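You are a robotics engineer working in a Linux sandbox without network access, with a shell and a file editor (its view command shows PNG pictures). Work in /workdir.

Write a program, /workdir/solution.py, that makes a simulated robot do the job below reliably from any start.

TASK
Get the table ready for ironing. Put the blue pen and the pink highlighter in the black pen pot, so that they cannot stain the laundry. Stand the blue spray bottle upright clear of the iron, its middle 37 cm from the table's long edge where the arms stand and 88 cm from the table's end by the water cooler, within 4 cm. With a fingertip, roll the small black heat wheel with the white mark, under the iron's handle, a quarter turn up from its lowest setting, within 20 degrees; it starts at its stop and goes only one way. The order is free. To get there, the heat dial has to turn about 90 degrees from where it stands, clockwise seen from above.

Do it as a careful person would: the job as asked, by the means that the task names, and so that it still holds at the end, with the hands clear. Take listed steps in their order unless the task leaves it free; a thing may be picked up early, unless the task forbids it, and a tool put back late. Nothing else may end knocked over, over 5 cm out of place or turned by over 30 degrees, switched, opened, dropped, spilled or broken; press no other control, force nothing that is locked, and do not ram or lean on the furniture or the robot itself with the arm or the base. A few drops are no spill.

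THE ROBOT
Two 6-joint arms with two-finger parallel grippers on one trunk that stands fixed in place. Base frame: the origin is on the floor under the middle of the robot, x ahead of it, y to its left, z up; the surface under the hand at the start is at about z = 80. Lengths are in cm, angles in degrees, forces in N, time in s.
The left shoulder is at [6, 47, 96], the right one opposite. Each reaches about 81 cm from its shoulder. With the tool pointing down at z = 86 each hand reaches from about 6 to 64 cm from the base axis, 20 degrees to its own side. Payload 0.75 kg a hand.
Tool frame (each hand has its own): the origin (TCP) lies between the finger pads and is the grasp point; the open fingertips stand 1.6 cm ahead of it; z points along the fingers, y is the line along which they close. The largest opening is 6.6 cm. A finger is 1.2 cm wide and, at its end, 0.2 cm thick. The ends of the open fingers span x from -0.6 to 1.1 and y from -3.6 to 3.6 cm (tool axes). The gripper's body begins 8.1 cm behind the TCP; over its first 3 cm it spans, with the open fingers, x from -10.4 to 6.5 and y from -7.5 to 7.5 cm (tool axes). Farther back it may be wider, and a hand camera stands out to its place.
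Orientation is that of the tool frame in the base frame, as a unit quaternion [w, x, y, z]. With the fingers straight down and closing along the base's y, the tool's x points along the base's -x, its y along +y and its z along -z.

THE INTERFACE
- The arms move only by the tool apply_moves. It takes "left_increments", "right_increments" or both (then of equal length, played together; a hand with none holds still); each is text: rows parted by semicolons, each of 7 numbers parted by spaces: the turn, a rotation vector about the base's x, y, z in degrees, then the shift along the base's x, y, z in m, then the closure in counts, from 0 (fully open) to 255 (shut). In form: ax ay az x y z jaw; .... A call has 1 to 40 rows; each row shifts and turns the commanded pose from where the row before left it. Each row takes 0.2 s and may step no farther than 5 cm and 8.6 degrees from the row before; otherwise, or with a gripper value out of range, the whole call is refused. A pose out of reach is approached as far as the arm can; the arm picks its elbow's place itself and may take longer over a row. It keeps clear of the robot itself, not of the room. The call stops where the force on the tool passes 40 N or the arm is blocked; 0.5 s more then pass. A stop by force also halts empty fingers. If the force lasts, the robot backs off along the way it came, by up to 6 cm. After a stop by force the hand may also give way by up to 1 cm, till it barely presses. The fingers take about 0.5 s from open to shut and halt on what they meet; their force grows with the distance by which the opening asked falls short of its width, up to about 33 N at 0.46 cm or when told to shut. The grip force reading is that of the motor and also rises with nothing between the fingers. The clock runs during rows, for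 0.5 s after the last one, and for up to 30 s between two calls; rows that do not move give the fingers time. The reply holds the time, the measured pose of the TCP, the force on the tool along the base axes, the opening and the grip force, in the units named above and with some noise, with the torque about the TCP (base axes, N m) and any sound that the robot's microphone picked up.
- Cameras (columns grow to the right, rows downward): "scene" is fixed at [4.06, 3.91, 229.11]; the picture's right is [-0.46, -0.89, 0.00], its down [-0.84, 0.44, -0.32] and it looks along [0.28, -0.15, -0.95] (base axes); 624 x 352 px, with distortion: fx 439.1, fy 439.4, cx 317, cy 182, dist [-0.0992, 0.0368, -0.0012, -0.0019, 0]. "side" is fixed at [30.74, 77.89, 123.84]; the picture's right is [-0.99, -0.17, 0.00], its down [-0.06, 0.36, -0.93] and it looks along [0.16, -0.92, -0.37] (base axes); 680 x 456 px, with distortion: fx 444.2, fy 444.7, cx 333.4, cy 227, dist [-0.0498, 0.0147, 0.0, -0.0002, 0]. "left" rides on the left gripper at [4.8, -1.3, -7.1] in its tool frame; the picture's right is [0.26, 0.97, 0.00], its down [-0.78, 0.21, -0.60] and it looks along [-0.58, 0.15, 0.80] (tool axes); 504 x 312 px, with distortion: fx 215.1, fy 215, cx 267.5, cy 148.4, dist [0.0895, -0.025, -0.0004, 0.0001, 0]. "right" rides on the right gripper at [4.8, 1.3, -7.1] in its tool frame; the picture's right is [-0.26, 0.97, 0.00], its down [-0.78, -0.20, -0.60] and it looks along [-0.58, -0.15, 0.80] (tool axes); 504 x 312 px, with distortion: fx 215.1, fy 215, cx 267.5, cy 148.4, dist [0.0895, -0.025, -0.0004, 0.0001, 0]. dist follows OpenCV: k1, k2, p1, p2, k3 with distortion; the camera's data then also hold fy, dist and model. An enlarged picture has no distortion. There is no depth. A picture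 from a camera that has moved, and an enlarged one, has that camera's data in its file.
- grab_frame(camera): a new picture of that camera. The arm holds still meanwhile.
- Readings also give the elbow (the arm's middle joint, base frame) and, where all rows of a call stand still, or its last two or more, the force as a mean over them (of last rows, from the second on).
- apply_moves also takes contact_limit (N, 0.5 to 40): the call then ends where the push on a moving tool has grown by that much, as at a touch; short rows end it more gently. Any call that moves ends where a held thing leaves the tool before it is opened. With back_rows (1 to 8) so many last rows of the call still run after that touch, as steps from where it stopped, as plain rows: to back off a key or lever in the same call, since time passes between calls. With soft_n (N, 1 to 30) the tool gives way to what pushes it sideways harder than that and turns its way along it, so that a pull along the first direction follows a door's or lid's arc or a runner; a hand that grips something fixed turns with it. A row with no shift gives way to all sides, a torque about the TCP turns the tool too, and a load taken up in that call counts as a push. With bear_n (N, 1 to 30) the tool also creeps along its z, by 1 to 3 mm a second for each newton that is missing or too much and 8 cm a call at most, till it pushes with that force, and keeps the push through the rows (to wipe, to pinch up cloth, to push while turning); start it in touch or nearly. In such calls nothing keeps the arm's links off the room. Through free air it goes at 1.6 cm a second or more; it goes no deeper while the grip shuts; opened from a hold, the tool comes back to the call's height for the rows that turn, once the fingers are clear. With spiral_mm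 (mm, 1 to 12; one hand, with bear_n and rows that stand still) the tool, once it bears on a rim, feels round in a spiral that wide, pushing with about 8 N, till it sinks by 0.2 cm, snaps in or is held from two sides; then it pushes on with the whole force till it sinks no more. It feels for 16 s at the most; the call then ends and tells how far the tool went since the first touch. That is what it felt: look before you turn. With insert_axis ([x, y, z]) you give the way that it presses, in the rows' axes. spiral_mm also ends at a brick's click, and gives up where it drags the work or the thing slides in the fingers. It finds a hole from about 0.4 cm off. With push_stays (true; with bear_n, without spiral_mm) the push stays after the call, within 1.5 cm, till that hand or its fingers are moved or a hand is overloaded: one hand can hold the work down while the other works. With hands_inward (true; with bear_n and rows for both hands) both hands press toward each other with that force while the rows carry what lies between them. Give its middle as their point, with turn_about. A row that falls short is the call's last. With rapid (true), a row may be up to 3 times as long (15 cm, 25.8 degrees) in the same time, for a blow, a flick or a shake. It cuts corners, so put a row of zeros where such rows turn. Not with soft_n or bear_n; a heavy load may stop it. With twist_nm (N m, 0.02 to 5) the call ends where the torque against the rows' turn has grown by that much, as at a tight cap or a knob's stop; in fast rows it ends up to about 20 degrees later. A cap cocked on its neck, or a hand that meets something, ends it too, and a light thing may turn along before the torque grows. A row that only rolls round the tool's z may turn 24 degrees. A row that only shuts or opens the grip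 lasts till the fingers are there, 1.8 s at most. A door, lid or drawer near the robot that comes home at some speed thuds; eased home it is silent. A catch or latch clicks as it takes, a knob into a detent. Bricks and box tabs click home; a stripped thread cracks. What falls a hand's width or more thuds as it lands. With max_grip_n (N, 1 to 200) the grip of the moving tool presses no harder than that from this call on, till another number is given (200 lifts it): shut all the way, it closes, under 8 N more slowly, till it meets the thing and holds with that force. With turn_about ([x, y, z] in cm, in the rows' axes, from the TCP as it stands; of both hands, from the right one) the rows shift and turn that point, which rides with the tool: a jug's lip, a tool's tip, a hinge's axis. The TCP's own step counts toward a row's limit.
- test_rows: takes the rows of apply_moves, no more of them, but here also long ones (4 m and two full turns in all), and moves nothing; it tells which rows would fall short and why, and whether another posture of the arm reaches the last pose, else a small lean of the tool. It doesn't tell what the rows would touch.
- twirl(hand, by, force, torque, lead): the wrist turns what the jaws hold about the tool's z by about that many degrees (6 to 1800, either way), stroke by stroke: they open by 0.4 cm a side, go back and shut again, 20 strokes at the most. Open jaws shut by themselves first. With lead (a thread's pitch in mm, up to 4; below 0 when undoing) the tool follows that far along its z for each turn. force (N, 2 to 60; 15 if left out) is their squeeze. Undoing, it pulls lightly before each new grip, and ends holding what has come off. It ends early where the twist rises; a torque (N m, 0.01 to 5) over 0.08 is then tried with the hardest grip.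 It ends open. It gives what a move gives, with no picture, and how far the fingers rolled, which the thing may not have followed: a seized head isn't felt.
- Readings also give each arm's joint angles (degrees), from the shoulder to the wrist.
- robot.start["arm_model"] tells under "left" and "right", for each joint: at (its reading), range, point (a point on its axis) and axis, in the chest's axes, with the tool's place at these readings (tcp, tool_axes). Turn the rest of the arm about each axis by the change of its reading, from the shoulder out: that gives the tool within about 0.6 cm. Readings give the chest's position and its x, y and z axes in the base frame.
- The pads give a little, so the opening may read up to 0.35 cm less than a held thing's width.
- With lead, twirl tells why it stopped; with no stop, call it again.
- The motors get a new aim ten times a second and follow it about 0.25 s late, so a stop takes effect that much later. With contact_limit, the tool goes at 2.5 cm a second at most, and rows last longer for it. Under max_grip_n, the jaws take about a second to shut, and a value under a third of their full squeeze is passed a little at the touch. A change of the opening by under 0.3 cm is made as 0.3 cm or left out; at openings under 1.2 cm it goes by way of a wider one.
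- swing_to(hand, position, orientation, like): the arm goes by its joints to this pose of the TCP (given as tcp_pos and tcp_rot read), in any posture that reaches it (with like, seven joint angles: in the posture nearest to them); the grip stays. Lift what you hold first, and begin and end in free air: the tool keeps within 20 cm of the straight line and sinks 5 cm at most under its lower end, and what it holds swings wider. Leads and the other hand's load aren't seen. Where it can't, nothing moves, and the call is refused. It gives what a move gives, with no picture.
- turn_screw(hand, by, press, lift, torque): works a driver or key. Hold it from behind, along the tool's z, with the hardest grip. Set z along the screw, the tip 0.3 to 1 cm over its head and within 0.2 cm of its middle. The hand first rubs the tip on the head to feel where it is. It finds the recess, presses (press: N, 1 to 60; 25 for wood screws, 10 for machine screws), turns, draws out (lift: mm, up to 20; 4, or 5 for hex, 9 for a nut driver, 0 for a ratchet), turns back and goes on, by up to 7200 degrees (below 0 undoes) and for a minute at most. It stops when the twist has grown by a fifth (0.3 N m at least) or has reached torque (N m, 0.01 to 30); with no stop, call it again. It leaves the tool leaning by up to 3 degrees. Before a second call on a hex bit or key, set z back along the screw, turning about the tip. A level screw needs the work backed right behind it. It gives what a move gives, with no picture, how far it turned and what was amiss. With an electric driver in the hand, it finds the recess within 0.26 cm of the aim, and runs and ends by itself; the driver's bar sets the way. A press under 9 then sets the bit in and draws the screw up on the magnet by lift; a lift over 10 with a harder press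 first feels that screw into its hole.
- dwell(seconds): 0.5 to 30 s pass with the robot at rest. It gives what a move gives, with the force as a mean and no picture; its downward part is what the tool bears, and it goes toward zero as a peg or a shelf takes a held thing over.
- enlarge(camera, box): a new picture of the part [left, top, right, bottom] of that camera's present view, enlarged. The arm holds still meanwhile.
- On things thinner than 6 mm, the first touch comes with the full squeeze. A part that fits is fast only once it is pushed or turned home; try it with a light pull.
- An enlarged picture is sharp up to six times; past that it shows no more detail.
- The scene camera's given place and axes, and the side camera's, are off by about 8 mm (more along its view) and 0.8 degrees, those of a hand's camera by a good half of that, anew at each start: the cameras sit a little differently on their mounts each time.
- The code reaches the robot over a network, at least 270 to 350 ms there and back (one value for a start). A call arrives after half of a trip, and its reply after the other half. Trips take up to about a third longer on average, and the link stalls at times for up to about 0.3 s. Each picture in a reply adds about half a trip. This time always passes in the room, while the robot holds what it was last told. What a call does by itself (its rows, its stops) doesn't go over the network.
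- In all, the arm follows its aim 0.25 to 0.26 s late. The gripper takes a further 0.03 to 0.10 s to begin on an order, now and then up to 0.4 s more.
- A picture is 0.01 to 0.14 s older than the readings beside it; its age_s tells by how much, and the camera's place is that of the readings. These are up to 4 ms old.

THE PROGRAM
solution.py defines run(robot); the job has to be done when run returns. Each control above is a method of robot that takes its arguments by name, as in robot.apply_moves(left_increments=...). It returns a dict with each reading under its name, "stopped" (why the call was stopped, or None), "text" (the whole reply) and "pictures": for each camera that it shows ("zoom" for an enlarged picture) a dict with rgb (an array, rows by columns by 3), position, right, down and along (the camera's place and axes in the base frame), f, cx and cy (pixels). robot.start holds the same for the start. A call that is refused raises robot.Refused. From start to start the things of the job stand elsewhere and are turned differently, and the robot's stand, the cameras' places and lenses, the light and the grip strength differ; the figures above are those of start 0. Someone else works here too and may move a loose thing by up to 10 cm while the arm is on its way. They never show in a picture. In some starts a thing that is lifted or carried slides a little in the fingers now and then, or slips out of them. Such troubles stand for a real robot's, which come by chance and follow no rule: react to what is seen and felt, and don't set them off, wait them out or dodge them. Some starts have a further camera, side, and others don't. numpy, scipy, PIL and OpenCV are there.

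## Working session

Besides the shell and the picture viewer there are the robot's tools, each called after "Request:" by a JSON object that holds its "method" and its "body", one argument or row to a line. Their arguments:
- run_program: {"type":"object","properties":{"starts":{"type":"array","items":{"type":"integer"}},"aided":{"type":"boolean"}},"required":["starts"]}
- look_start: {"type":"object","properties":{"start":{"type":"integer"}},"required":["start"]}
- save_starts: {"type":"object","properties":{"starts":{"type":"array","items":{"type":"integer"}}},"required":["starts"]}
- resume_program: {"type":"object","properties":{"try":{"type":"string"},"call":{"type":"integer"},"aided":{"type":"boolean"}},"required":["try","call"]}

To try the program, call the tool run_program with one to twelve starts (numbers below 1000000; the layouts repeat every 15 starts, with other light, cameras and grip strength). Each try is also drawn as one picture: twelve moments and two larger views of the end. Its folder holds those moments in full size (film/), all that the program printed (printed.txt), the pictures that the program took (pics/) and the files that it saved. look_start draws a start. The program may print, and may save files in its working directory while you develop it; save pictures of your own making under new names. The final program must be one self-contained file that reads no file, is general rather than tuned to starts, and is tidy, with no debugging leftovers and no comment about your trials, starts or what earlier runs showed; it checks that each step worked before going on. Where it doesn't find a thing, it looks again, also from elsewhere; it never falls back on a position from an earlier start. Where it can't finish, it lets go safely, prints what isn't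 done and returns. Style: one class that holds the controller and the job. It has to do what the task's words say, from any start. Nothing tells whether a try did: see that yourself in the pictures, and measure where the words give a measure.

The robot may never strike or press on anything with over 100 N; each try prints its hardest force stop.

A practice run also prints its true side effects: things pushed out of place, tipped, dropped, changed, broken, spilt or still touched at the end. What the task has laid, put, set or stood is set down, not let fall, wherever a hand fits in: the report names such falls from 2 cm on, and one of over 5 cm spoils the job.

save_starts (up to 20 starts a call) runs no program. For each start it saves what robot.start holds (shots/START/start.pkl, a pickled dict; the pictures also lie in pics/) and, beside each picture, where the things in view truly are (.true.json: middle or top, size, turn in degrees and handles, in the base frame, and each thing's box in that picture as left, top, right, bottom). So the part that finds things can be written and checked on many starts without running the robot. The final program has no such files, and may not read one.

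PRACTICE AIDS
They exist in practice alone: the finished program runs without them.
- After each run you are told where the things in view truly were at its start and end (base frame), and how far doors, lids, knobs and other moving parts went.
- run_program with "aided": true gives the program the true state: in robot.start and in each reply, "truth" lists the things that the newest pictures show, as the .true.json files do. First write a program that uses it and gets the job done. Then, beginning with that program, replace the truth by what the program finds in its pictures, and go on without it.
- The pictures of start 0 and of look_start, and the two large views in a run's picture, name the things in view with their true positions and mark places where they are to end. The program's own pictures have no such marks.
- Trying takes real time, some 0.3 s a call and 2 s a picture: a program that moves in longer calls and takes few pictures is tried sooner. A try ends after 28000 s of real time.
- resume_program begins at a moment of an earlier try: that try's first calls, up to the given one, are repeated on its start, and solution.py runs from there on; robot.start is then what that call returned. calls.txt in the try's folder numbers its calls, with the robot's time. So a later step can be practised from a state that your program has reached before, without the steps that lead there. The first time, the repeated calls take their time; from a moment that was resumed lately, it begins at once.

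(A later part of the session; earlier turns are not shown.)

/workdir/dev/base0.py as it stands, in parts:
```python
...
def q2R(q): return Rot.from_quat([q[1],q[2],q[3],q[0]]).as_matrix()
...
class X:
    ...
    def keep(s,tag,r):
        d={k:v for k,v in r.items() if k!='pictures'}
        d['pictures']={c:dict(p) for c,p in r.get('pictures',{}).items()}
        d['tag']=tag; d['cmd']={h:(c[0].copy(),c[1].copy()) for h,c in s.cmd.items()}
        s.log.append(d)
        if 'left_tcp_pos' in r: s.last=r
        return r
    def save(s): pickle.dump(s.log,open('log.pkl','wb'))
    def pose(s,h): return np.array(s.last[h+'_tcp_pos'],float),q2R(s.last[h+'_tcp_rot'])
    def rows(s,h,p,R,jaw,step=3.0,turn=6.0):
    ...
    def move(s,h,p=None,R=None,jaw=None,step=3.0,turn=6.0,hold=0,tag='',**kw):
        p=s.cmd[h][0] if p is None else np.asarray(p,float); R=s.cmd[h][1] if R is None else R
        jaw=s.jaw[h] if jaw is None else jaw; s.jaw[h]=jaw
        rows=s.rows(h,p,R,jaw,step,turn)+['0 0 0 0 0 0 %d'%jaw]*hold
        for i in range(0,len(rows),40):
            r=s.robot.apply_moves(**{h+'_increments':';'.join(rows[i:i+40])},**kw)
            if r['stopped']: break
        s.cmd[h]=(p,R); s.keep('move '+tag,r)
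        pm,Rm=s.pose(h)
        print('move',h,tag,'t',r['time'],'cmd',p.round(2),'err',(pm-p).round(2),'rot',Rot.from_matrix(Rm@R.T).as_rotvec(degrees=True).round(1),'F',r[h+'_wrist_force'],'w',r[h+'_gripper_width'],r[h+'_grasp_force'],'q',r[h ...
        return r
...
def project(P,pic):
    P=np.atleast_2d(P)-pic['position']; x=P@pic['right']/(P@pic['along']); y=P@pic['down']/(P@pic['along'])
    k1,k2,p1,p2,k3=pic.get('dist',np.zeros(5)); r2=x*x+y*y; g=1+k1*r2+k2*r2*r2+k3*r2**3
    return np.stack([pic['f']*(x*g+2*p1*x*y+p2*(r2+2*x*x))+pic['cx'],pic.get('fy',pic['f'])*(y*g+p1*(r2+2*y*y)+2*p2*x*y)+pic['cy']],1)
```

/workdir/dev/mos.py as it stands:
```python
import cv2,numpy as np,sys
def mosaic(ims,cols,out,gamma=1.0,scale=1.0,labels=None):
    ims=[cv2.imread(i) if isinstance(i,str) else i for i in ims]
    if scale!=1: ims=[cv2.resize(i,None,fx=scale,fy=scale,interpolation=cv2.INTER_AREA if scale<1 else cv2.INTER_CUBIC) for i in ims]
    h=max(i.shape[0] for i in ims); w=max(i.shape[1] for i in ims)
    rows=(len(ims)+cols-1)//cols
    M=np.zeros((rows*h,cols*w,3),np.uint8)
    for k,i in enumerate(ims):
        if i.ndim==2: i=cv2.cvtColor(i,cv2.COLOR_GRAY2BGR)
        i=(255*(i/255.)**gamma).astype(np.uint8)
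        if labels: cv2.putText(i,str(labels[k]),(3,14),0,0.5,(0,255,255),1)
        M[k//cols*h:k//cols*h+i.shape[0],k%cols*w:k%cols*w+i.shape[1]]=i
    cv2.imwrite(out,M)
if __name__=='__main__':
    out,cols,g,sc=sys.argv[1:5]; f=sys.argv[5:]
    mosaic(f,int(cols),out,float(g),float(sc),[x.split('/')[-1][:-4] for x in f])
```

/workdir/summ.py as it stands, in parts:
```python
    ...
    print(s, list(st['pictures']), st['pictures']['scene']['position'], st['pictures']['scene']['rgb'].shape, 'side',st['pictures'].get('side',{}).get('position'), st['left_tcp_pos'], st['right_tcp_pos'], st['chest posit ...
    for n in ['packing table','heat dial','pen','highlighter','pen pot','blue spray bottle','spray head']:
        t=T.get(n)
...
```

View /workdir/v/a.png

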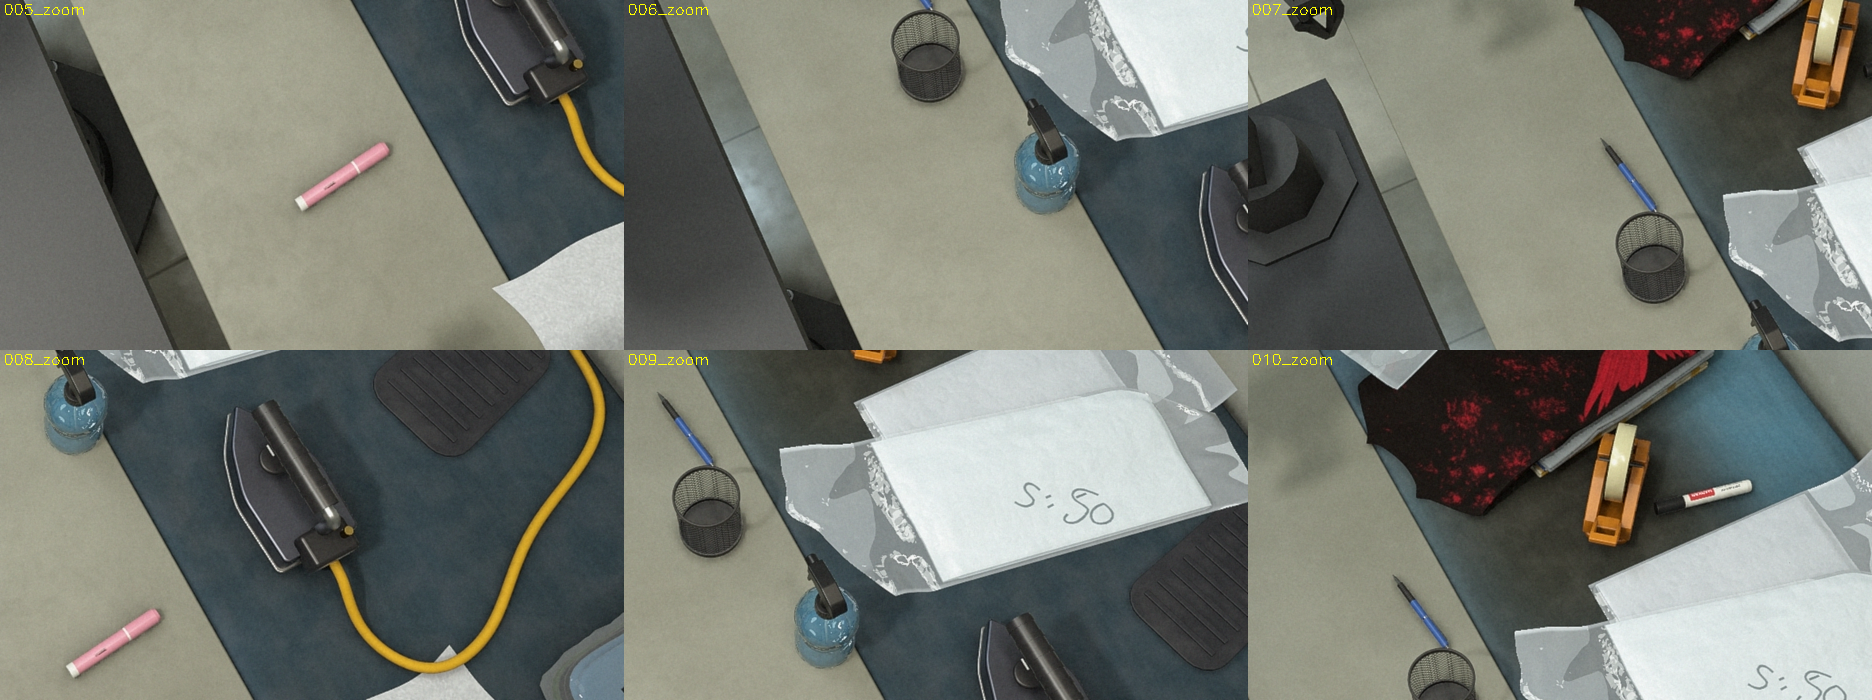

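View /workdir/v/b.png

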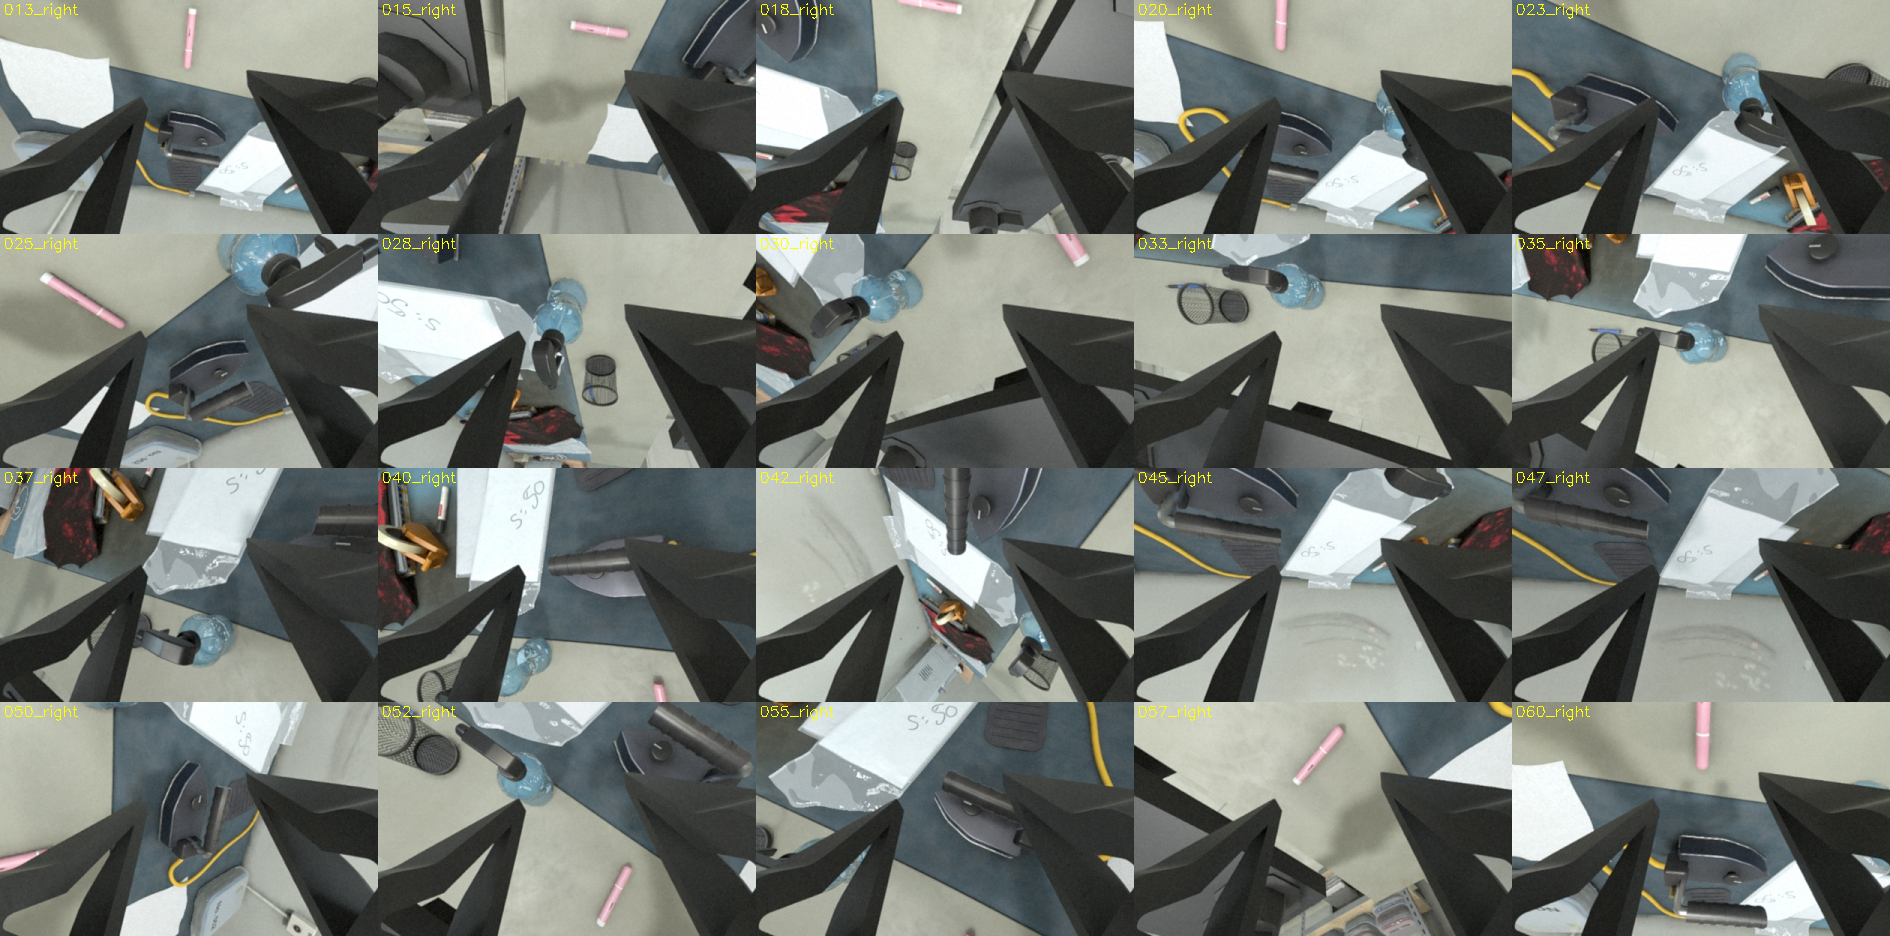

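View /workdir/v/c.png

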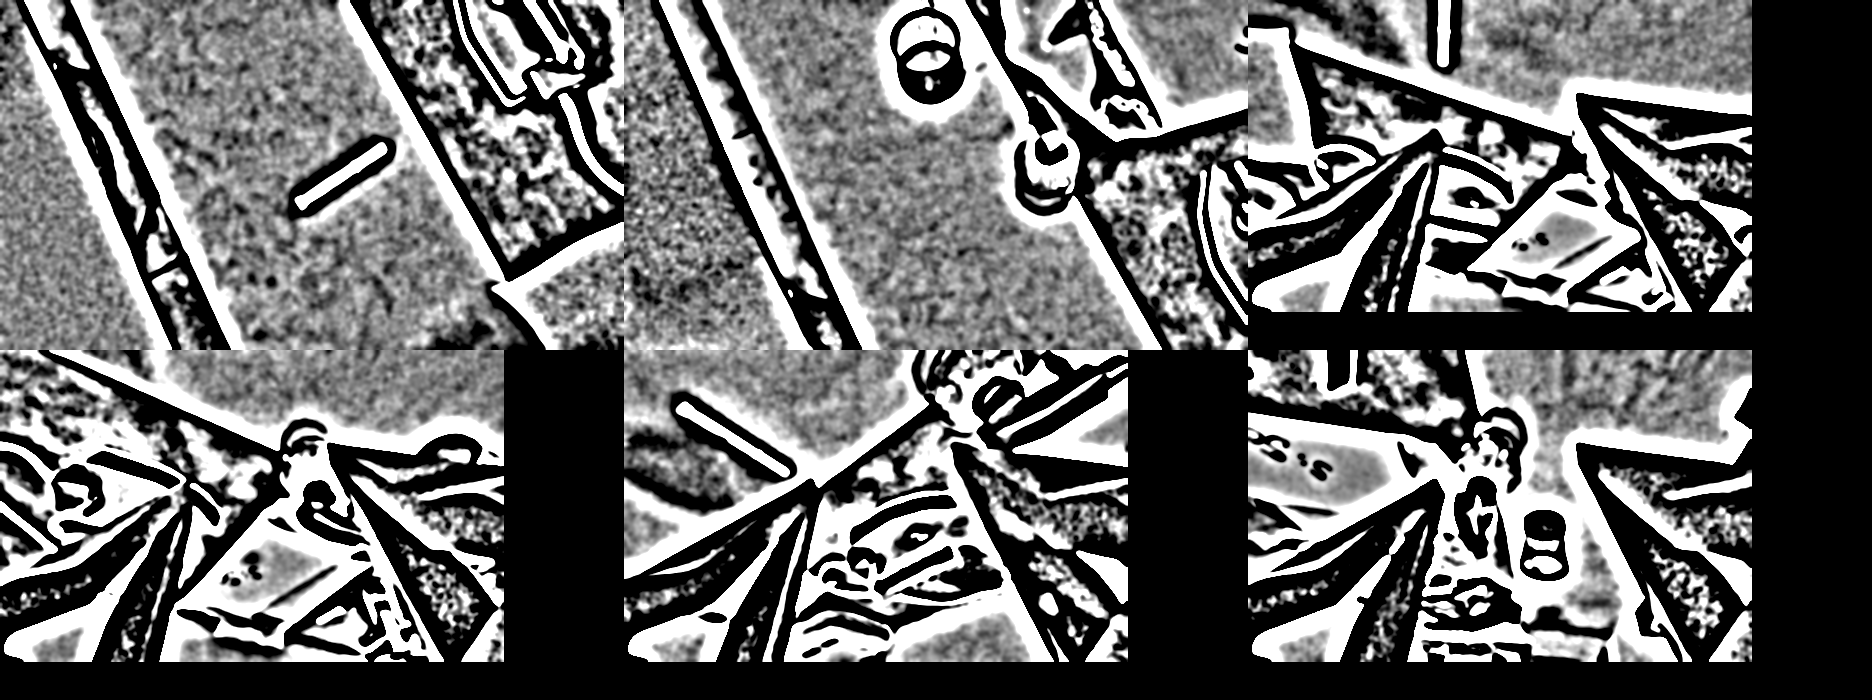

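```bash
cd /workdir; cat > dev/truepose.py <<'E'
import sys,pickle,numpy as np,cv2
sys.path.insert(0,'dev')
from base0 import *
from scipy.optimize import least_squares
from mos import mosaic
np.set_printoptions(precision=2,suppress=True,linewidth=200)
def adj(pic,x):
    p=dict(pic); R=Rot.from_rotvec(x[:3],degrees=True).as_matrix()
    for k in('right','down','along'): p[k]=R@pic[k]
    p['position']=pic['position']+x[3:6]; return p
def scene_cal(log):
    obs=[]
    for d in log:
        if d['tag'].startswith('zoom scene'):
            pic=d['pictures']['zoom']; H,W=pic['rgb'].shape[:2]
            for t in d['truth']:
                if 'box' in t and t['name'] in('pen','highlighter','pen pot'):
                    b=t['box']
                    if min(b[0],b[1])>2 and b[2]<W-3 and b[3]<H-3: obs.append((pic,np.array(t['centre']),np.array([b[0]+b[2],b[1]+b[3]])/2,t['name']))
    return obs
X0,Y0,S=15,-90,5
gx,gy=np.meshgrid(np.arange(0,105*S)/S+X0,np.arange(0,190*S)/S+Y0,indexing='ij')
G=np.stack([gx,gy,np.full_like(gx,80)],-1).reshape(-1,3)
def ortho(pic,img=None,mask=None):
    img=pic['rgb'] if img is None else img
    uv=project(G,pic); P=G-pic['position']; z=P@pic['along']
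    ok=(z>1)&(np.abs(P@pic['right'])<1.4*z)&(np.abs(P@pic['down'])<1.0*z); uv[~ok]=-100
    uv=uv.reshape(*gx.shape,2).astype(np.float32)
    m=np.ones(img.shape[:2],np.uint8) if mask is None else mask.astype(np.uint8)
    return cv2.remap(img,uv[...,0],uv[...,1],cv2.INTER_LINEAR),cv2.remap(m,uv[...,0],uv[...,1],cv2.INTER_NEAREST)>0
def band(o,m):
    g=np.log(o.astype(np.float32).mean(2)+10); m=m.astype(np.float32)
    f=lambda s:cv2.GaussianBlur(g*m,(0,0),s)/(cv2.GaussianBlur(m,(0,0),s)+1e-6)
    b=f(1.5)-f(5); return (np.tanh(b/0.015)*m).astype(np.float32)
def solve(pic,mask,ref,refm):
    x=np.zeros(6)
    for it,rad in enumerate((22,12,5,4)):
        p=adj(pic,x); o,m=ortho(p,mask=mask); m&=(np.linalg.norm(G-p['position'],axis=1)<65).reshape(m.shape); b=band(o,m); h=16
        A=[];B=[]
        for i in range(h+rad,b.shape[0]-h-rad,12):
            for j in range(h+rad,b.shape[1]-h-rad,12):
                if m[i-h:i+h,j-h:j+h].all() and refm[i-h:i+h,j-h:j+h].mean()>.95:
                    c=cv2.matchTemplate(ref[i-h-rad:i+h+rad,j-h-rad:j+h+rad],b[i-h:i+h,j-h:j+h],cv2.TM_CCOEFF_NORMED)
                    _,mx,_,(u,v)=cv2.minMaxLoc(c)
                    if mx>0.4 and 0<u<2*rad and 0<v<2*rad:
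                        du=.5*(c[v,u-1]-c[v,u+1])/(c[v,u-1]-2*c[v,u]+c[v,u+1]); dv=.5*(c[v-1,u]-c[v+1,u])/(c[v-1,u]-2*c[v,u]+c[v+1,u])
                        A.append([gx[i,j],gy[i,j],80]); B.append([gx[i,j]+(v+dv-rad)/S,gy[i,j]+(u+du-rad)/S,80])
        if len(A)<12: return None,0
        uv=project(np.array(A),p); B=np.array(B)
        for fs in((8,3,1.5) if it==0 else (2,.7)):
            r=least_squares(lambda x:np.r_[(project(B,adj(pic,x))-uv).ravel(),x[:3]/10,x[3:]/2],x,loss='cauchy',f_scale=fs); x=r.x
        e=np.linalg.norm(project(B,adj(pic,x))-uv,axis=1)
    return x,(int((e<1).sum()),len(e))
if __name__=='__main__':
    d0=sys.argv[1]; log=pickle.load(open(d0+'/log.pkl','rb'))
    obs=scene_cal(log)
    r=least_squares(lambda x:np.r_[np.concatenate([project(P,adj(p,x))[0]-uv for p,P,uv,n in obs]),x[:3]/.5,x[3:]/.5],np.zeros(6),loss='soft_l1')
    xs=r.x; print('scene',xs,len(obs),np.abs(r.fun[:-6]).mean())
    ref=np.zeros(gx.shape+(3,),np.uint8); refm=np.zeros(gx.shape,bool)
    for d in log:
        if d['tag'].startswith('grab scene') or d['tag'].startswith('zoom scene'):
            o,m=ortho(adj(list(d['pictures'].values())[0],xs)); m=cv2.erode(m.astype(np.uint8),np.ones((5,5)))>0; ref[m]=o[m]; refm|=m
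    cv2.imwrite('v/ortho.png',ref[...,::-1])
    refm&=gx>23.5
    ref=band(ref,refm); out=[]
    for h in('right','left'):
        ds=[d for d in log if d['tag'].startswith('grab '+h)]
        mask=np.max([d['pictures'][h]['rgb'].max(2) for d in ds],0)>115
        mask=cv2.erode(mask.astype(np.uint8),np.ones((7,7)))
        for d in ds:
            pic=d['pictures'][h]; x,n=solve(pic,mask,ref,refm)
            mv=log[[id(e) for e in log].index(id(d))-1]; R=q2R(mv[h+'_tcp_rot']); p=np.array(mv[h+'_tcp_pos'])
            if x is None: print(h,'fail'); continue
            dt=x[3:]+(Rot.from_rotvec(x[:3],degrees=True).as_matrix()-np.eye(3))@(p-pic['position'])
            print(h[0],np.array(mv[h+'_joint angles']).round(0)[[0,1,3,4,5,6]],'base',x[:3].round(1),dt.round(1),'tool',(R.T@x[:3]).round(1),(R.T@dt).round(1),n)
            out.append(dict(h=h,q=mv[h+'_joint angles'],x=x,n=n,p=p,R=R,cam=pic['position'],F=mv[h+'_wrist_force'],T=mv[h+'_ft_torque']))
    pickle.dump((out,log[0]['arm_model']),open(d0+'/true.pkl','wb'))
E
python dev/truepose.py runs/003_start3
```

```text
Traceback (most recent call last):
  File "/workdir/dev/truepose.py", line 57, in <module>
    r=least_squares(lambda x:np.r_[np.concatenate([project(P,adj(p,x))[0]-uv for p,P,uv,n in obs]),x[:3]/.5,x[3:]/.5],np.zeros(6),loss='soft_l1')
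  File "/workdir/dev/truepose.py", line 57, in <lambda>
    r=least_squares(lambda x:np.r_[np.concatenate([project(P,adj(p,x))[0]-uv for p,P,uv,n in obs]),x[:3]/.5,x[3:]/.5],np.zeros(6),loss='soft_l1')
                                   ~~~~~~~~~~~~~~^^^^^^^^^^^^^^^^^^^^^^^^^^^^^^^^^^^^^^^^^^^^^^^^^
ValueError: need at least one array to concatenate
```

```bash
cd /workdir; python - <<'E'
import pickle
log=pickle.load(open('runs/003_start3/log.pkl','rb'))
for d in log[:13]:
    print(d['tag'],[k for k in d if 'tcp' not in k][:8], [(t['name'],t.get('box')) for t in d.get('truth',[])][:6])
E
```

```text
start ['stopped', 'text', 'time', 'left_wrist_force', 'left_ft_torque', 'left_gripper_width', 'left_grasp_force', 'left_joint angles'] [('heat dial', None), ('pen', None), ('pen pot', None), ('highlighter', None), ('blue spray bottle', None), ('packing table', None)]
move  ['stopped', 'text', 'time', 'left_wrist_force', 'left_ft_torque', 'left_gripper_width', 'left_grasp_force', 'left_joint angles'] [('heat dial', None), ('pen', None), ('pen pot', None), ('highlighter', None), ('blue spray bottle', None), ('packing table', None)]
move  ['stopped', 'text', 'time', 'left_wrist_force', 'left_ft_torque', 'left_gripper_width', 'left_grasp_force', 'left_joint angles'] [('heat dial', None), ('pen', None), ('pen pot', None), ('highlighter', None), ('blue spray bottle', None), ('packing table', None)]
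grab scene  ['stopped', 'text', 'taken', 'truth', 'pictures', 'tag', 'cmd'] [('heat dial', None), ('pen', None), ('pen pot', None), ('highlighter', None), ('blue spray bottle', None), ('packing table', None)]
zoom scene  ['stopped', 'text', '2.71 times; it has an f, cx and cy of its own', 'truth', 'pictures', 'tag', 'cmd'] [('heat dial', None), ('pen', None), ('pen pot', None), ('highlighter', None), ('blue spray bottle', None), ('packing table', None)]
zoom scene  ['stopped', 'text', '2.79 times; it has an f, cx and cy of its own', 'truth', 'pictures', 'tag', 'cmd'] [('heat dial', None), ('pen', None), ('pen pot', None), ('highlighter', None), ('blue spray bottle', None), ('packing table', None)]
zoom scene  ['stopped', 'text', '2.76 times; it has an f, cx and cy of its own', 'truth', 'pictures', 'tag', 'cmd'] [('heat dial', None), ('pen', None), ('pen pot', None), ('highlighter', None), ('blue spray bottle', None), ('packing table', None)]
zoom scene  ['stopped', 'text', '2.71 times; it has an f, cx and cy of its own', 'truth', 'pictures', 'tag', 'cmd'] [('heat dial', None), ('pen', None), ('pen pot', None), ('highlighter', None), ('blue spray bottle', None), ('packing table', None)]
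zoom scene  ['stopped', 'text', '2.76 times; it has an f, cx and cy of its own', 'truth', 'pictures', 'tag', 'cmd'] [('heat dial', None), ('pen', None), ('pen pot', None), ('highlighter', None), ('blue spray bottle', None), ('packing table', None)]
zoom scene  ['stopped', 'text', '2.74 times; it has an f, cx and cy of its own', 'truth', 'pictures', 'tag', 'cmd'] [('heat dial', None), ('pen', None), ('pen pot', None), ('highlighter', None), ('blue spray bottle', None), ('packing table', None)]
move  ['stopped', 'text', 'time', 'left_wrist_force', 'left_ft_torque', 'left_gripper_width', 'left_grasp_force', 'left_joint angles'] [('heat dial', None), ('pen', None), ('pen pot', None), ('highlighter', None), ('blue spray bottle', None), ('packing table', None)]
grab right  ['stopped', 'text', 'taken', 'truth', 'pictures', 'tag', 'cmd'] [('heat dial', None), ('pen', None), ('pen pot', None), ('highlighter', None), ('blue spray bottle', None), ('packing table', None)]
move  ['stopped', 'text', 'time', 'left_wrist_force', 'left_ft_torque', 'left_gripper_width', 'left_grasp_force', 'left_joint angles'] [('heat dial', None), ('pen', None), ('pen pot', None), ('highlighter', None), ('blue spray bottle', None), ('packing table', None)]
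```

```bash
cd /workdir; python - <<'E'
s=open('dev/truepose.py').read()
a=s.index('def scene_cal'); b=s.index('X0,Y0,S=')
s=s[:a]+'''def scene_cal(log):
    obs=[]; T={t['name']:t for t in log[0]['truth']}; lines=[]
    for d in log:
        if d['tag'].startswith('zoom scene'):
            pic=d['pictures']['zoom']; im=pic['rgb'].astype(float); H,W=im.shape[:2]
            for n in('pen','highlighter'):
                t=T[n]; c=np.array(t['centre']); a=np.radians(t['yaw']); e=np.array([np.cos(a),np.sin(a),0])*t['size'][0]/2
                uv=project(np.array([c-e,c+e]),pic)
                if (uv<25).any() or (uv>[W-25,H-25]).any(): continue
                m=np.zeros((H,W),np.uint8); cv2.line(m,tuple(uv[0].astype(int)),tuple(uv[1].astype(int)),1,60)
                bg=np.median(im[m>0],0); l=np.log(im+8)-np.log(bg+8)
                sel=(l[...,0]-l[...,1]>.12)|(l.min(2)>.25) if n=='highlighter' else (l[...,2]-l[...,0]>.7)&(l[...,2]>-.4)
                k,lab,st,cen=cv2.connectedComponentsWithStats(cv2.morphologyEx((sel&(m>0)).astype(np.uint8),cv2.MORPH_CLOSE,np.ones((5,5))))
                if k<2: continue
                p=np.argwhere(lab==1+st[1:,4].argmax())[:,::-1].astype(float); u=np.linalg.svd(p-p.mean(0),full_matrices=False)[2][0]; q=(p-p.mean(0))@u
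                mid=p.mean(0)+u*(q.min()+q.max())/2
                obs.append((pic,c if n=='highlighter' else c-e/7.1*2.3,mid,n))
            xb=T['packing table']['top'][0]-29.5
            for x,y in [(xb,y) for y in range(-45,40,4)]:
                uv=project(np.array([[x+k,y,80] for k in np.arange(-4,4,.05)]),pic)
                if (uv<2).any() or (uv>[W-3,H-3]).any(): continue
                v=cv2.remap(pic['rgb'],uv[:,:1].astype(np.float32),uv[:,1:].astype(np.float32),cv2.INTER_LINEAR)[:,0].astype(float)
                g=v[:,0]; 
                if g[:10].std()>4 or g[-10:].std()>4 or g[:10].mean()<1.8*g[-10:].mean() or g.max()>g[:10].mean()*1.1: continue
                k=np.argmax(g<.6*g[:10].mean()); lines.append((pic,xb,uv[k]))
    return obs,lines
def onplane(uv,p,z=80):
    r=p['along']+p['right']*(uv[0]-p['cx'])/p['f']+p['down']*(uv[1]-p['cy'])/p['f']; return p['position']+r*(z-p['position'][2])/r[2]
'''+s[b:]
s=s.replace("obs=scene_cal(log)","obs,lines=scene_cal(log)").replace("for p,P,uv,n in obs]),x[:3]/.5,x[3:]/.5]","for p,P,uv,n in obs]),[3*(onplane(uv,adj(p,x))[0]-xb) for p,xb,uv in lines],x[:3]/.5,x[3:]/.5]").replace("np.abs(r.fun[:-6]).mean())","len(lines),r.fun[:2*len(obs)],np.median(r.fun[2*len(obs):-6]))")
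open('dev/truepose.py','w').write(s)
E
python dev/truepose.py runs/003_start3
```

```text
scene [ 0.73 -0.14 -0.56 -0.17  0.12  0.93] 4 38 [-4.56  0.5  -1.67  0.59 -4.65  0.42 -1.53  0.75] -0.2806364658892093
r [ 30.   2.  76.  -1. 102.   1.] base [-0.3 -2.2 -1.4] [-0.3  0.7  0.1] tool [ 1.4 -1.8  1.4] [-0.1  0.7 -0.1] (86, 158)
r [ 30.   2.  75.  -1. 104.  90.] base [-2.4 -1.6 -1.5] [ 0.8  1.8 -0.1] tool [-0.2 -2.9  1.5] [1.2 1.6 0. ] (20, 50)
r [ 30.   2.  76.   1. 103. -90.] base [-0.5 -1.  -1.2] [ 0.3 -0.3  0.5] tool [0.6 0.9 1.2] [ 0.4 -0.1 -0.5] (104, 157)
r [35. 16. 72. -1. 92.  0.] base [-0.2 -2.  -1.1] [-0.2  0.7  0.2] tool [ 1.3 -1.5  1.2] [-0.2  0.7 -0.2] (70, 164)
r [ 40.  39.  35.  -1. 106.   0.] base [-0.2 -0.8 -1.1] [0.1 0.7 0.3] tool [ 0.7 -0.4  1.1] [-0.5  0.4 -0.3] (67, 168)
r [40. 30. 55. -1. 89. 60.] base [-0.5 -1.7 -1.3] [0.2 1.1 0.3] tool [-0.  -1.9  1.2] [ 0.2  1.2 -0.2] (31, 70)
r [ 40.  28.  57.   0.  87. -60.] base [-0.3  0.2 -0.6] [0.6 0.1 0.3] tool [-0.2  0.3  0.6] [-0.1 -0.6 -0.2] (46, 139)
r [  35.    4.   92.    1.   66. -120.] base [ 0.7  0.2 -0.8] [ 0.8 -0.6  0.1] tool [ 0.4 -0.2  0.9] [ 1.   0.2 -0. ] (45, 84)
r [  35.    8.   81.    1.   63. -165.] base [ 0.1 -0.8 -0.8] [ 0.6 -0.3  0.5] tool [-0.5  0.9  0.6] [ 0.7  0.5 -0.3] (120, 164)
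r [  35.   13.   84.    2.   40. -167.] base [ 0.2 -0.4 -0.4] [ 0.6 -0.2  0.6] tool [-0.1  0.5  0.2] [ 0.8  0.3 -0.1] (142, 206)
r [  34.   25.   71.    2.   31. -168.] base [ 1.   0.3 -0.1] [ 0.7 -0.5  0.3] tool [0.6 0.2 0.9] [0.6 0.7 0.1] (93, 178)
r [  20.   30.   58.    1.   48. -166.] base [-0.9 -0.3 -0.6] [0.6 0.  0.6] tool [-1.   0.2 -0.2] [ 0.9 -0.  -0. ] (100, 210)
r [ 20.  14.  85.   2.  38. -92.] base [-0.9 -0.4  0.1] [0.4 0.3 0.2] tool [ 0.   0.7 -0.8] [-0.1 -0.5  0.2] (40, 94)
r [35. 21. 63. -1. 67.  0.] base [-0.2  0.6 -0.8] [0.8 0.9 1.1] tool [0.3 0.6 0.7] [-1.5  0.3 -0.4] (51, 122)
r [35. 47. 14. -1. 96.  0.] base [-0.1  0.1 -1.3] [1.  1.2 2.2] tool [0.5 0.2 1.2] [-2.3  0.4 -1.5] (50, 181)
r [37. 11. 88. -7. 39. 97.] base [ 0.6  0.2 -0.1] [0.7 0.5 1.5] tool [-0.2  0.4  0.5] [ 0.   1.6 -0.5] (50, 135)
r [ 35.  11.  86.  -1.  44. 165.] base [ 0.1 -1.3 -0.7] [0.3 0.2 0.7] tool [-1.2  0.8  0.1] [ 0.7  0.2 -0.3] (75, 148)
r [ 25.  22.  74.  -0.  34. 165.] base [-0.5 -0.3 -0.3] [0.7 0.3 0.8] tool [-0.6 -0.1 -0.3] [1.1 0.4 0.1] (100, 279)
r [ 26.  10.  83.  -2.  82. 141.] base [-0.4 -2.1 -0.7] [ 0.6 -0.   0.3] tool [-2.1  0.5  0.7] [ 0.3  0.6 -0.3] (29, 56)
r [25. 13. 94. -1. 70.  0.] base [-0.4 -1.7 -0.6] [-0.   0.6  0.2] tool [ 1.1 -1.3  0.6] [-0.3  0.6 -0.2] (43, 94)
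r [29. -3. 83. -1. 98. -1.] base [-0.2 -2.3 -1.1] [-0.3  0.5  0.1] tool [ 1.4 -1.8  1.1] [ 0.   0.6 -0.1] (92, 146)
l [ 30.   1.  76.   1. 103.   0.] base [ 2.6 -1.7  2.1] [1.2 0.6 0.3] tool [-3.1 -0.2 -2.1] [-0.7  1.1 -0.3] (118, 201)
l [ 30.   1.  76.  -0. 102.  90.] base [ 2.8 -2.2  2.5] [ 0.8 -0.2  0.4] tool [ 0.4 -3.5 -2.5] [-0.3 -0.8 -0.4] (67, 109)
l [ 29.   2.  75.   1. 104. -90.] base [ 3.8 -2.4  2.6] [ 1.  -0.2  0.2] tool [-0.2  4.4 -2.7] [ 0.3  1.  -0.3] (51, 116)
l [34. 15. 73.  1. 92. -1.] base [ 3.1 -1.7  1.9] [1.3 0.  0.1] tool [-3.5  0.4 -1.9] [-1.   0.8 -0.1] (65, 159)
l [ 40.  37.  38.   1. 105.  -0.] base [ 2.5 -3.3  2.6] [ 0.6  0.  -0.5] tool [-4.  -1.  -2.6] [-0.5  0.4  0.4] (59, 142)
l [40. 28. 57.  0. 86. 60.] base [ 2.7 -2.4  2.2] [ 0.8 -0.5 -0.2] tool [-1.9 -3.4 -1.6] [-0.5 -0.7  0.3] (70, 140)
l [ 40.  28.  55.   1.  89. -60.] base [0.5 0.  2.7] [1.8 0.6 0.3] tool [-0.1  0.8 -2.7] [ 0.9  1.7 -0.2] (17, 54)
l [  35.    5.   90.    0.   68. -120.] base [ 1.4 -2.   1.5] [ 0.8  0.  -0.3] tool [ 0.6  2.7 -0.8] [0.7 0.2 0.5] (25, 66)
l [  36.    8.   80.   -1.   64. -164.] base [ 2.2 -2.5  1.4] [ 0.5 -0.8  0.4] tool [3.2 1.7 0.2] [0.8 0.6 0. ] (55, 102)
l [  35.   13.   83.   -1.   41. -164.] base [ 1.4 -1.5  0.3] [ 0.4 -0.9  0.3] tool [1.5 0.9 1.1] [0.7 0.7 0.3] (87, 160)
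l [  35.   25.   70.   -1.   32. -165.] base [ 1.1 -1.5  0.4] [-0.1 -1.2  0.2] tool [1.2 1.  1.1] [0.3 1.1 0.3] (55, 145)
l [  20.   30.   57.   -1.   50. -164.] base [ 2.1 -1.   1.2] [ 0.6 -1.   0.4] tool [2.3 0.9 0.7] [0.7 1.  0.3] (57, 139)
l [ 20.  15.  84.   2.  40. -92.] base [1.9 0.9 0.2] [1.2 0.6 0.7] tool [1.5 1.2 0.8] [1.  1.2 0.1] (55, 119)
l [35. 20. 64.  1. 66. -1.] base [ 1.4 -3.3  1.3] [ 0.1  0.2 -1.1] tool [-3.3 -1.9  0.4] [0.5 0.2 0.9] (34, 94)
l [35. 46. 16.  1. 95. -1.] base [2.  0.2 2.9] [1.2 0.3 0.6] tool [-2.5  1.2 -2.1] [-1.   0.9 -0.3] (34, 127)
l [37. 11. 90. -8. 36. 97.] base [ 1.1 -2.3  0.2] [ 0.1 -0.9 -0.6] tool [ 1.3 -1.7  1.2] [ 0.8 -0.   0.8] (80, 152)
l [ 36.  11.  87.  -4.  43. 168.] base [ 0.8 -0.3  0.4] [ 1.  -0.7  0.3] tool [ 0.8 -0.4  0.3] [ 1.1 -0.3  0.6] (56, 115)
l [ 26.  22.  75.  -4.  33. 168.] base [ 1.9 -1.4  0.4] [ 0.2 -1.4 -0. ] tool [ 1.9 -0.   1.5] [0.8 1.  0.6] (69, 193)
l [ 26.   9.  84.  -3.  81. 141.] base [ 1.9 -2.2  1.6] [0.8 0.  0.5] tool [ 2.9 -1.  -1.3] [ 0.3 -0.8 -0.4] (21, 57)
l [24. 12. 94.  1. 70. -1.] base [ 7.3 -1.7  2.3] [ 0.6 -1.9  0.3] tool [-7.5  1.5 -1.9] [-1.3 -1.4 -0.2] (45, 149)
l [29. -3. 84.  1. 98. -1.] base [ 2.5 -1.7  1.8] [1.2 0.9 0.3] tool [-3.  -0.3 -1.7] [-0.6  1.3 -0.3] (110, 187)
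```

```bash
cd /workdir; (python dev/truepose.py runs/003_start4 > /tmp/t4.txt &  python dev/truepose.py runs/003_start13 > /tmp/t13.txt; wait); head -1 /tmp/t4.txt /tmp/t13.txt; cat > dev/fitarm.py <<'E'
import sys,pickle,numpy as np
sys.path.insert(0,'dev')
from base0 import *
from scipy.optimize import least_squares
np.set_printoptions(precision=2,suppress=True,linewidth=200)
J=[0,1,3,4,5,6]
def fk(m,q):
    R=np.eye(3); t=np.zeros(3); ax=[];pt=[]
    for j in J:
        a=np.array(m['axis'][j]); p=np.array(m['point'][j]); ax.append(R@a); pt.append(R@p+t)
        Rj=Rot.from_rotvec(a/np.linalg.norm(a)*(q[j]-m['at'][j]),degrees=True).as_matrix(); t=R@(p-Rj@p)+t; R=R@Rj
    return R@m['tcp']+t+[0,0,96],R@np.array(m['tool_axes']).T,np.array(ax),np.array(pt)+[0,0,96]
for d in sys.argv[1:]:
  out,am=pickle.load(open(d+'/true.pkl','rb'))
  for h in('right','left'):
    O=[o for o in out if o['h']==h and o['n'][0]>=40 and o['n'][0]>.33*o['n'][1]]; m=am[h]
    K=[fk(m,o['q']) for o in O]
    print(d,h,len(O),'fk err',np.abs([k[0]-o['p'] for k,o in zip(K,O)]).max(0))
    def res(x,use):
        r=[]
        for o,(p,R,ax,pt) in zip(O,K):
            g=np.array([a@np.cross(p-R[:,2]*11-R[:,0]*1-c,[0,0,-1]) for a,c in zip(ax,pt)])/np.array([40,40,30,10,10,1])
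            dq=x[:6]+use*x[12:18]*g
            w=dq@ax+R@x[6:9]; v=sum(np.radians(e)*np.cross(a,o['cam']-c) for e,a,c in zip(dq,ax,pt))+R@x[9:12]
            r.append(np.r_[(w-o['x'][:3])/.3,(v-o['x'][3:])/.2])
        return np.r_[np.ravel(r),x[:6]/3,x[6:9]/.4,x[9:12]/.4,x[12:]/3]
    for use in(0,1):
        r=least_squares(res,np.zeros(18),args=(use,),loss='soft_l1'); e=r.fun[:-18].reshape(-1,6)*[.3,.3,.3,.2,.2,.2]
        print('  dq',r.x[:6],'mount',r.x[6:12],'comp',r.x[12:],'mad',np.median(np.abs(e),0)*1.48)
E
python dev/fitarm.py runs/003_start{3,4,13}; cut -c1-90 /tmp/t4.txt | sed -n '2,7p;10,13p;23,28p;31,34p'; cut -c1-90 /tmp/t13.txt | sed -n '2,7p;10,13p;23,28p;31,34p'
```

```text
==> /tmp/t4.txt <==
scene [-0.23 -0.24 -0.17 -0.02 -0.4   1.38] 2 30 [-4.55  0.12 -1.43  0.31] -0.19451493950392518

==> /tmp/t13.txt <==
scene [ 0.37 -0.53  0.17  0.1   0.06  0.31] 1 34 [-6.51  1.18] -0.05439114365979947
runs/003_start3 right 17 fk err [0.03 0.04 0.06]
  dq [ 0.46  0.22 -1.59 -1.08  0.66  1.37] mount [-0.06 -0.26  0.01  0.1   0.56  0.37] comp [0. 0. 0. 0. 0. 0.] mad [0.37 0.92 0.14 0.45 0.25 0.21]
  dq [ 0.45 -0.6   1.24 -1.09  0.05  1.37] mount [-0.07 -0.05  0.    0.09  0.57  0.39] comp [-0.    0.67 -2.61  0.52  2.14  0.46] mad [0.29 0.8  0.14 0.44 0.22 0.31]
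runs/003_start3 left 15 fk err [0.04 0.05 0.1 ]
  dq [ 1.26  1.88 -2.32 -3.88  0.11  2.75] mount [ 0.28  0.12 -0.06  0.17  0.38 -0.33] comp [0. 0. 0. 0. 0. 0.] mad [0.29 0.33 0.3  0.32 0.29 0.09]
  dq [ 1.25  1.78 -1.17 -3.87  0.    2.75] mount [ 0.29  0.12 -0.06  0.16  0.38 -0.37] comp [ 0.    0.12 -1.04 -0.38  0.27  0.14] mad [0.3  0.31 0.25 0.34 0.26 0.09]
runs/003_start4 right 15 fk err [0.04 0.05 0.06]
  dq [ 0.8  -0.05 -1.31 -1.56  0.12  2.41] mount [-0.33  0.16  0.02 -0.25  0.15  0.36] comp [0. 0. 0. 0. 0. 0.] mad [0.66 0.58 0.17 0.36 0.3  0.22]
  dq [ 0.81 -0.28 -0.35 -1.61 -0.32  2.35] mount [-0.4   0.55  0.01 -0.25  0.17  0.49] comp [-0.    0.11 -1.04 -2.87  2.38 -0.39] mad [0.55 0.27 0.21 0.39 0.26 0.18]
runs/003_start4 left 13 fk err [0.04 0.05 0.05]
  dq [ 0.06  2.71 -3.22 -2.03  2.37  1.96] mount [ 0.09 -0.14 -0.06  0.53  0.3   0.39] comp [0. 0. 0. 0. 0. 0.] mad [0.52 0.47 0.4  0.16 0.55 0.33]
  dq [ 0.05  3.22 -2.62 -2.01  2.38  1.96] mount [ 0.06 -0.21 -0.06  0.53  0.31  0.34] comp [ 0.   -0.39 -0.53 -1.55 -0.26 -0.02] mad [0.5  0.31 0.42 0.23 0.52 0.25]
runs/003_start13 right 19 fk err [0.04 0.05 0.08]
  dq [ 0.03  0.98 -1.14 -1.02  0.33 -1.85] mount [ 0.02 -0.18 -0.03 -0.41 -0.05  0.32] comp [0. 0. 0. 0. 0. 0.] mad [0.25 0.72 0.12 0.4  0.3  0.42]
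  dq [ 0.06  1.2  -0.1  -1.03  0.04 -1.81] mount [-0.04 -0.01 -0.03 -0.39 -0.04  0.38] comp [-0.   -0.25 -1.05 -0.96  1.66  0.11] mad [0.33 0.75 0.1  0.39 0.35 0.32]
runs/003_start13 left 18 fk err [0.04 0.04 0.06]
  dq [ 0.96  2.32 -2.93 -2.26  0.72 -3.22] mount [ 0.    0.51  0.06 -0.36 -0.23  0.08] comp [0. 0. 0. 0. 0. 0.] mad [0.5  0.58 0.26 0.37 0.36 0.23]
  dq [ 0.96  2.79 -0.05 -2.26  0.34 -3.22] mount [ 0.    0.57  0.06 -0.41 -0.23  0.07] comp [ 0.   -0.41 -2.63  1.64  1.35  0.77] mad [0.63 0.65 0.22 0.4  0.36 0.21]
r [ 30.   1.  77.  -1. 102.   1.] base [-0.  -1.8 -1.9] [0.3 0.3 0.2] tool [ 0.9 -1.5  1.9
r [ 31.   2.  75.  -1. 104.  90.] base [-0.  -2.  -2.2] [0.5 0.3 0.5] tool [-1.7 -1.   2.2
r [ 30.   2.  76.   1. 102. -90.] base [-1.  -2.  -1.9] [0.1 0.4 0.3] tool [1.3 1.8 2. ] [
r [35. 16. 73. -1. 92.  0.] base [-1.6 -2.2 -1.7] [-0.   1.2  0.4] tool [ 2.6 -0.8  1.7] [
r [ 40.  37.  38.  -1. 104.   0.] base [-0.2 -0.3 -1.8] [0.7 0.6 0.6] tool [ 0.3 -0.1  1.8
r [40. 30. 55. -1. 89. 60.] base [ 1.6 -1.5 -1.7] [0.2 0.  0.7] tool [-1.9 -1.   1.7] [-0.
r [  35.    9.   80.    1.   63. -166.] base [ 0.4 -1.7 -1.7] [0.1 0.3 0.5] tool [-0.9  1.
r [  35.   13.   84.    2.   40. -167.] base [ 0.8 -1.1 -1.3] [0.  0.3 0.5] tool [-0.5  1.
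r [  35.   25.   71.    2.   32. -167.] base [ 1.4 -0.7 -1. ] [0.2 0.3 0.1] tool [0.1 1.4 
r [  20.   30.   57.    1.   49. -166.] base [-0.4 -1.3 -1.3] [0.2 0.6 0.7] tool [-1.2  1.
l [ 29.   1.  77.   1. 102.  -0.] base [2.5 0.5 2.2] [ 0.5  0.6 -0.6] tool [-1.9  1.6 -2.2
l [ 30.   1.  77.  -1. 102.  90.] base [2.4 0.  2.2] [-0.   0.  -0.7] tool [-1.2 -2.1 -2.2
l [ 29.   3.  75.   1. 105. -90.] base [4.  1.4 2.1] [ 1.6 -0.2  0.1] tool [ 3.1  2.7 -2.3
l [34. 15. 73.  1. 92. -1.] base [3.3 0.8 2.4] [ 0.9  0.3 -0.8] tool [-2.2  2.6 -2.4] [-0.
l [ 40.  37.  38.   1. 105.  -0.] base [ 2.4 -0.4  2.1] [ 0.4  0.9 -0.9] tool [-2.1  1.2 -
l [40. 28. 58.  0. 86. 60.] base [3.1 0.5 2.6] [ 0.6 -0.  -1.1] tool [-3.3 -0.9 -2.2] [-0.
l [  35.    8.   80.   -1.   64. -164.] base [5.3 2.1 1.6] [ 1.9 -2.1 -1.1] tool [ 4.6 -3.
l [  35.   12.   83.   -2.   41. -164.] base [1.3 1.3 1. ] [ 1.4 -0.4 -0.6] tool [ 1.3 -1.
l [  35.   25.   71.   -2.   32. -164.] base [1.  1.2 0.8] [ 1.3 -0.4 -0.5] tool [ 1.1 -1.
l [  20.   30.   56.   -2.   50. -164.] base [2.1 2.4 1.8] [ 2.  -0.6 -0.3] tool [ 2.7 -2.
r [ 30.   1.  77.  -1. 102.   1.] base [-0.7 -0.9  1.8] [ 0.9  0.1 -0.6] tool [ 1.1 -0.4 -
r [ 30.   2.  75.  -1. 104.  90.] base [-1.4 -0.4  1.7] [ 1.  -0.4 -0.6] tool [ 0.4 -1.5 -
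r [ 30.   2.  76.   1. 102. -90.] base [-0.9 -0.3  1.7] [ 0.5  0.4 -0.4] tool [-0.2  1.  -
r [35. 16. 72. -0. 92.  0.] base [-0.8 -1.3  1.9] [ 0.7  0.1 -0.8] tool [ 1.4 -0.7 -1.8] [
r [ 40.  37.  39.  -1. 104.   0.] base [-0.8  0.5  1.6] [ 1.2  0.3 -0. ] tool [ 0.3  0.9 -
r [40. 30. 55. -1. 88. 60.] base [-1.1 -1.2  1.6] [ 0.6 -0.1 -0.4] tool [ 0.5 -1.3 -1.8] [
r [  35.    8.   81.    1.   63. -166.] base [-1.2 -0.3  1.7] [ 0.6 -0.2 -0.7] tool [-0.3 
r [  35.   12.   84.    2.   40. -166.] base [-1.4 -0.6  1.7] [ 0.6 -0.1 -0.8] tool [ 0.  
r [  35.   25.   72.    3.   31. -168.] base [-1.2  0.   1.7] [ 0.9 -0.2 -1. ] tool [ 0.5 
r [  20.   30.   58.    2.   49. -167.] base [-3.5 -1.   1.3] [ 0.1  0.8 -0.6] tool [-1.7 
l [ 29.   1.  76.   1. 103.  -0.] base [ 1.9 -1.  -4. ] [ 1.1 -0.7 -0.4] tool [-2.2  0.2  
l [ 30.   1.  77.  -0. 102.  90.] base [ 1.3 -0.3 -3.7] [ 1.6 -0.5 -0.2] tool [-0.3 -1.3  
l [ 30.   2.  75.   0. 104. -90.] base [ 1.6 -1.6 -3.9] [ 0.7 -0.5 -0.5] tool [-0.5  2.3  
l [34. 16. 72.  1. 93. -1.] base [ 2.2 -0.4 -4. ] [ 1.4 -1.  -0.3] tool [-2.1  1.   3.9] [
l [ 40.  37.  38.   1. 105.  -0.] base [ 2.3 -2.1 -3.6] [ 0.6 -1.2 -0.8] tool [-3.2 -0.1  
l [40. 28. 58.  0. 86. 60.] base [ 3.3 -0.9 -3.9] [ 1.4 -1.4 -0.5] tool [-2.5 -1.4  4.3] [
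l [  36.    8.   81.   -1.   63. -164.] base [ 5.5 -1.9 -3.9] [ 1.1 -1.8 -0.5] tool [ 3.4 
l [  35.   12.   84.   -1.   41. -164.] base [ 3.6 -3.5 -3.7] [ 0.5 -0.6 -0.4] tool [0.8 1
l [  35.   24.   71.   -2.   32. -163.] base [ 3.4 -3.9 -3. ] [ 0.2 -0.5 -0.6] tool [0.3 1
l [  20.   30.   58.   -1.   49. -164.] base [ 4.4 -2.2 -2.9] [ 0.5 -0.7 -0.5] tool [1.4 1
```

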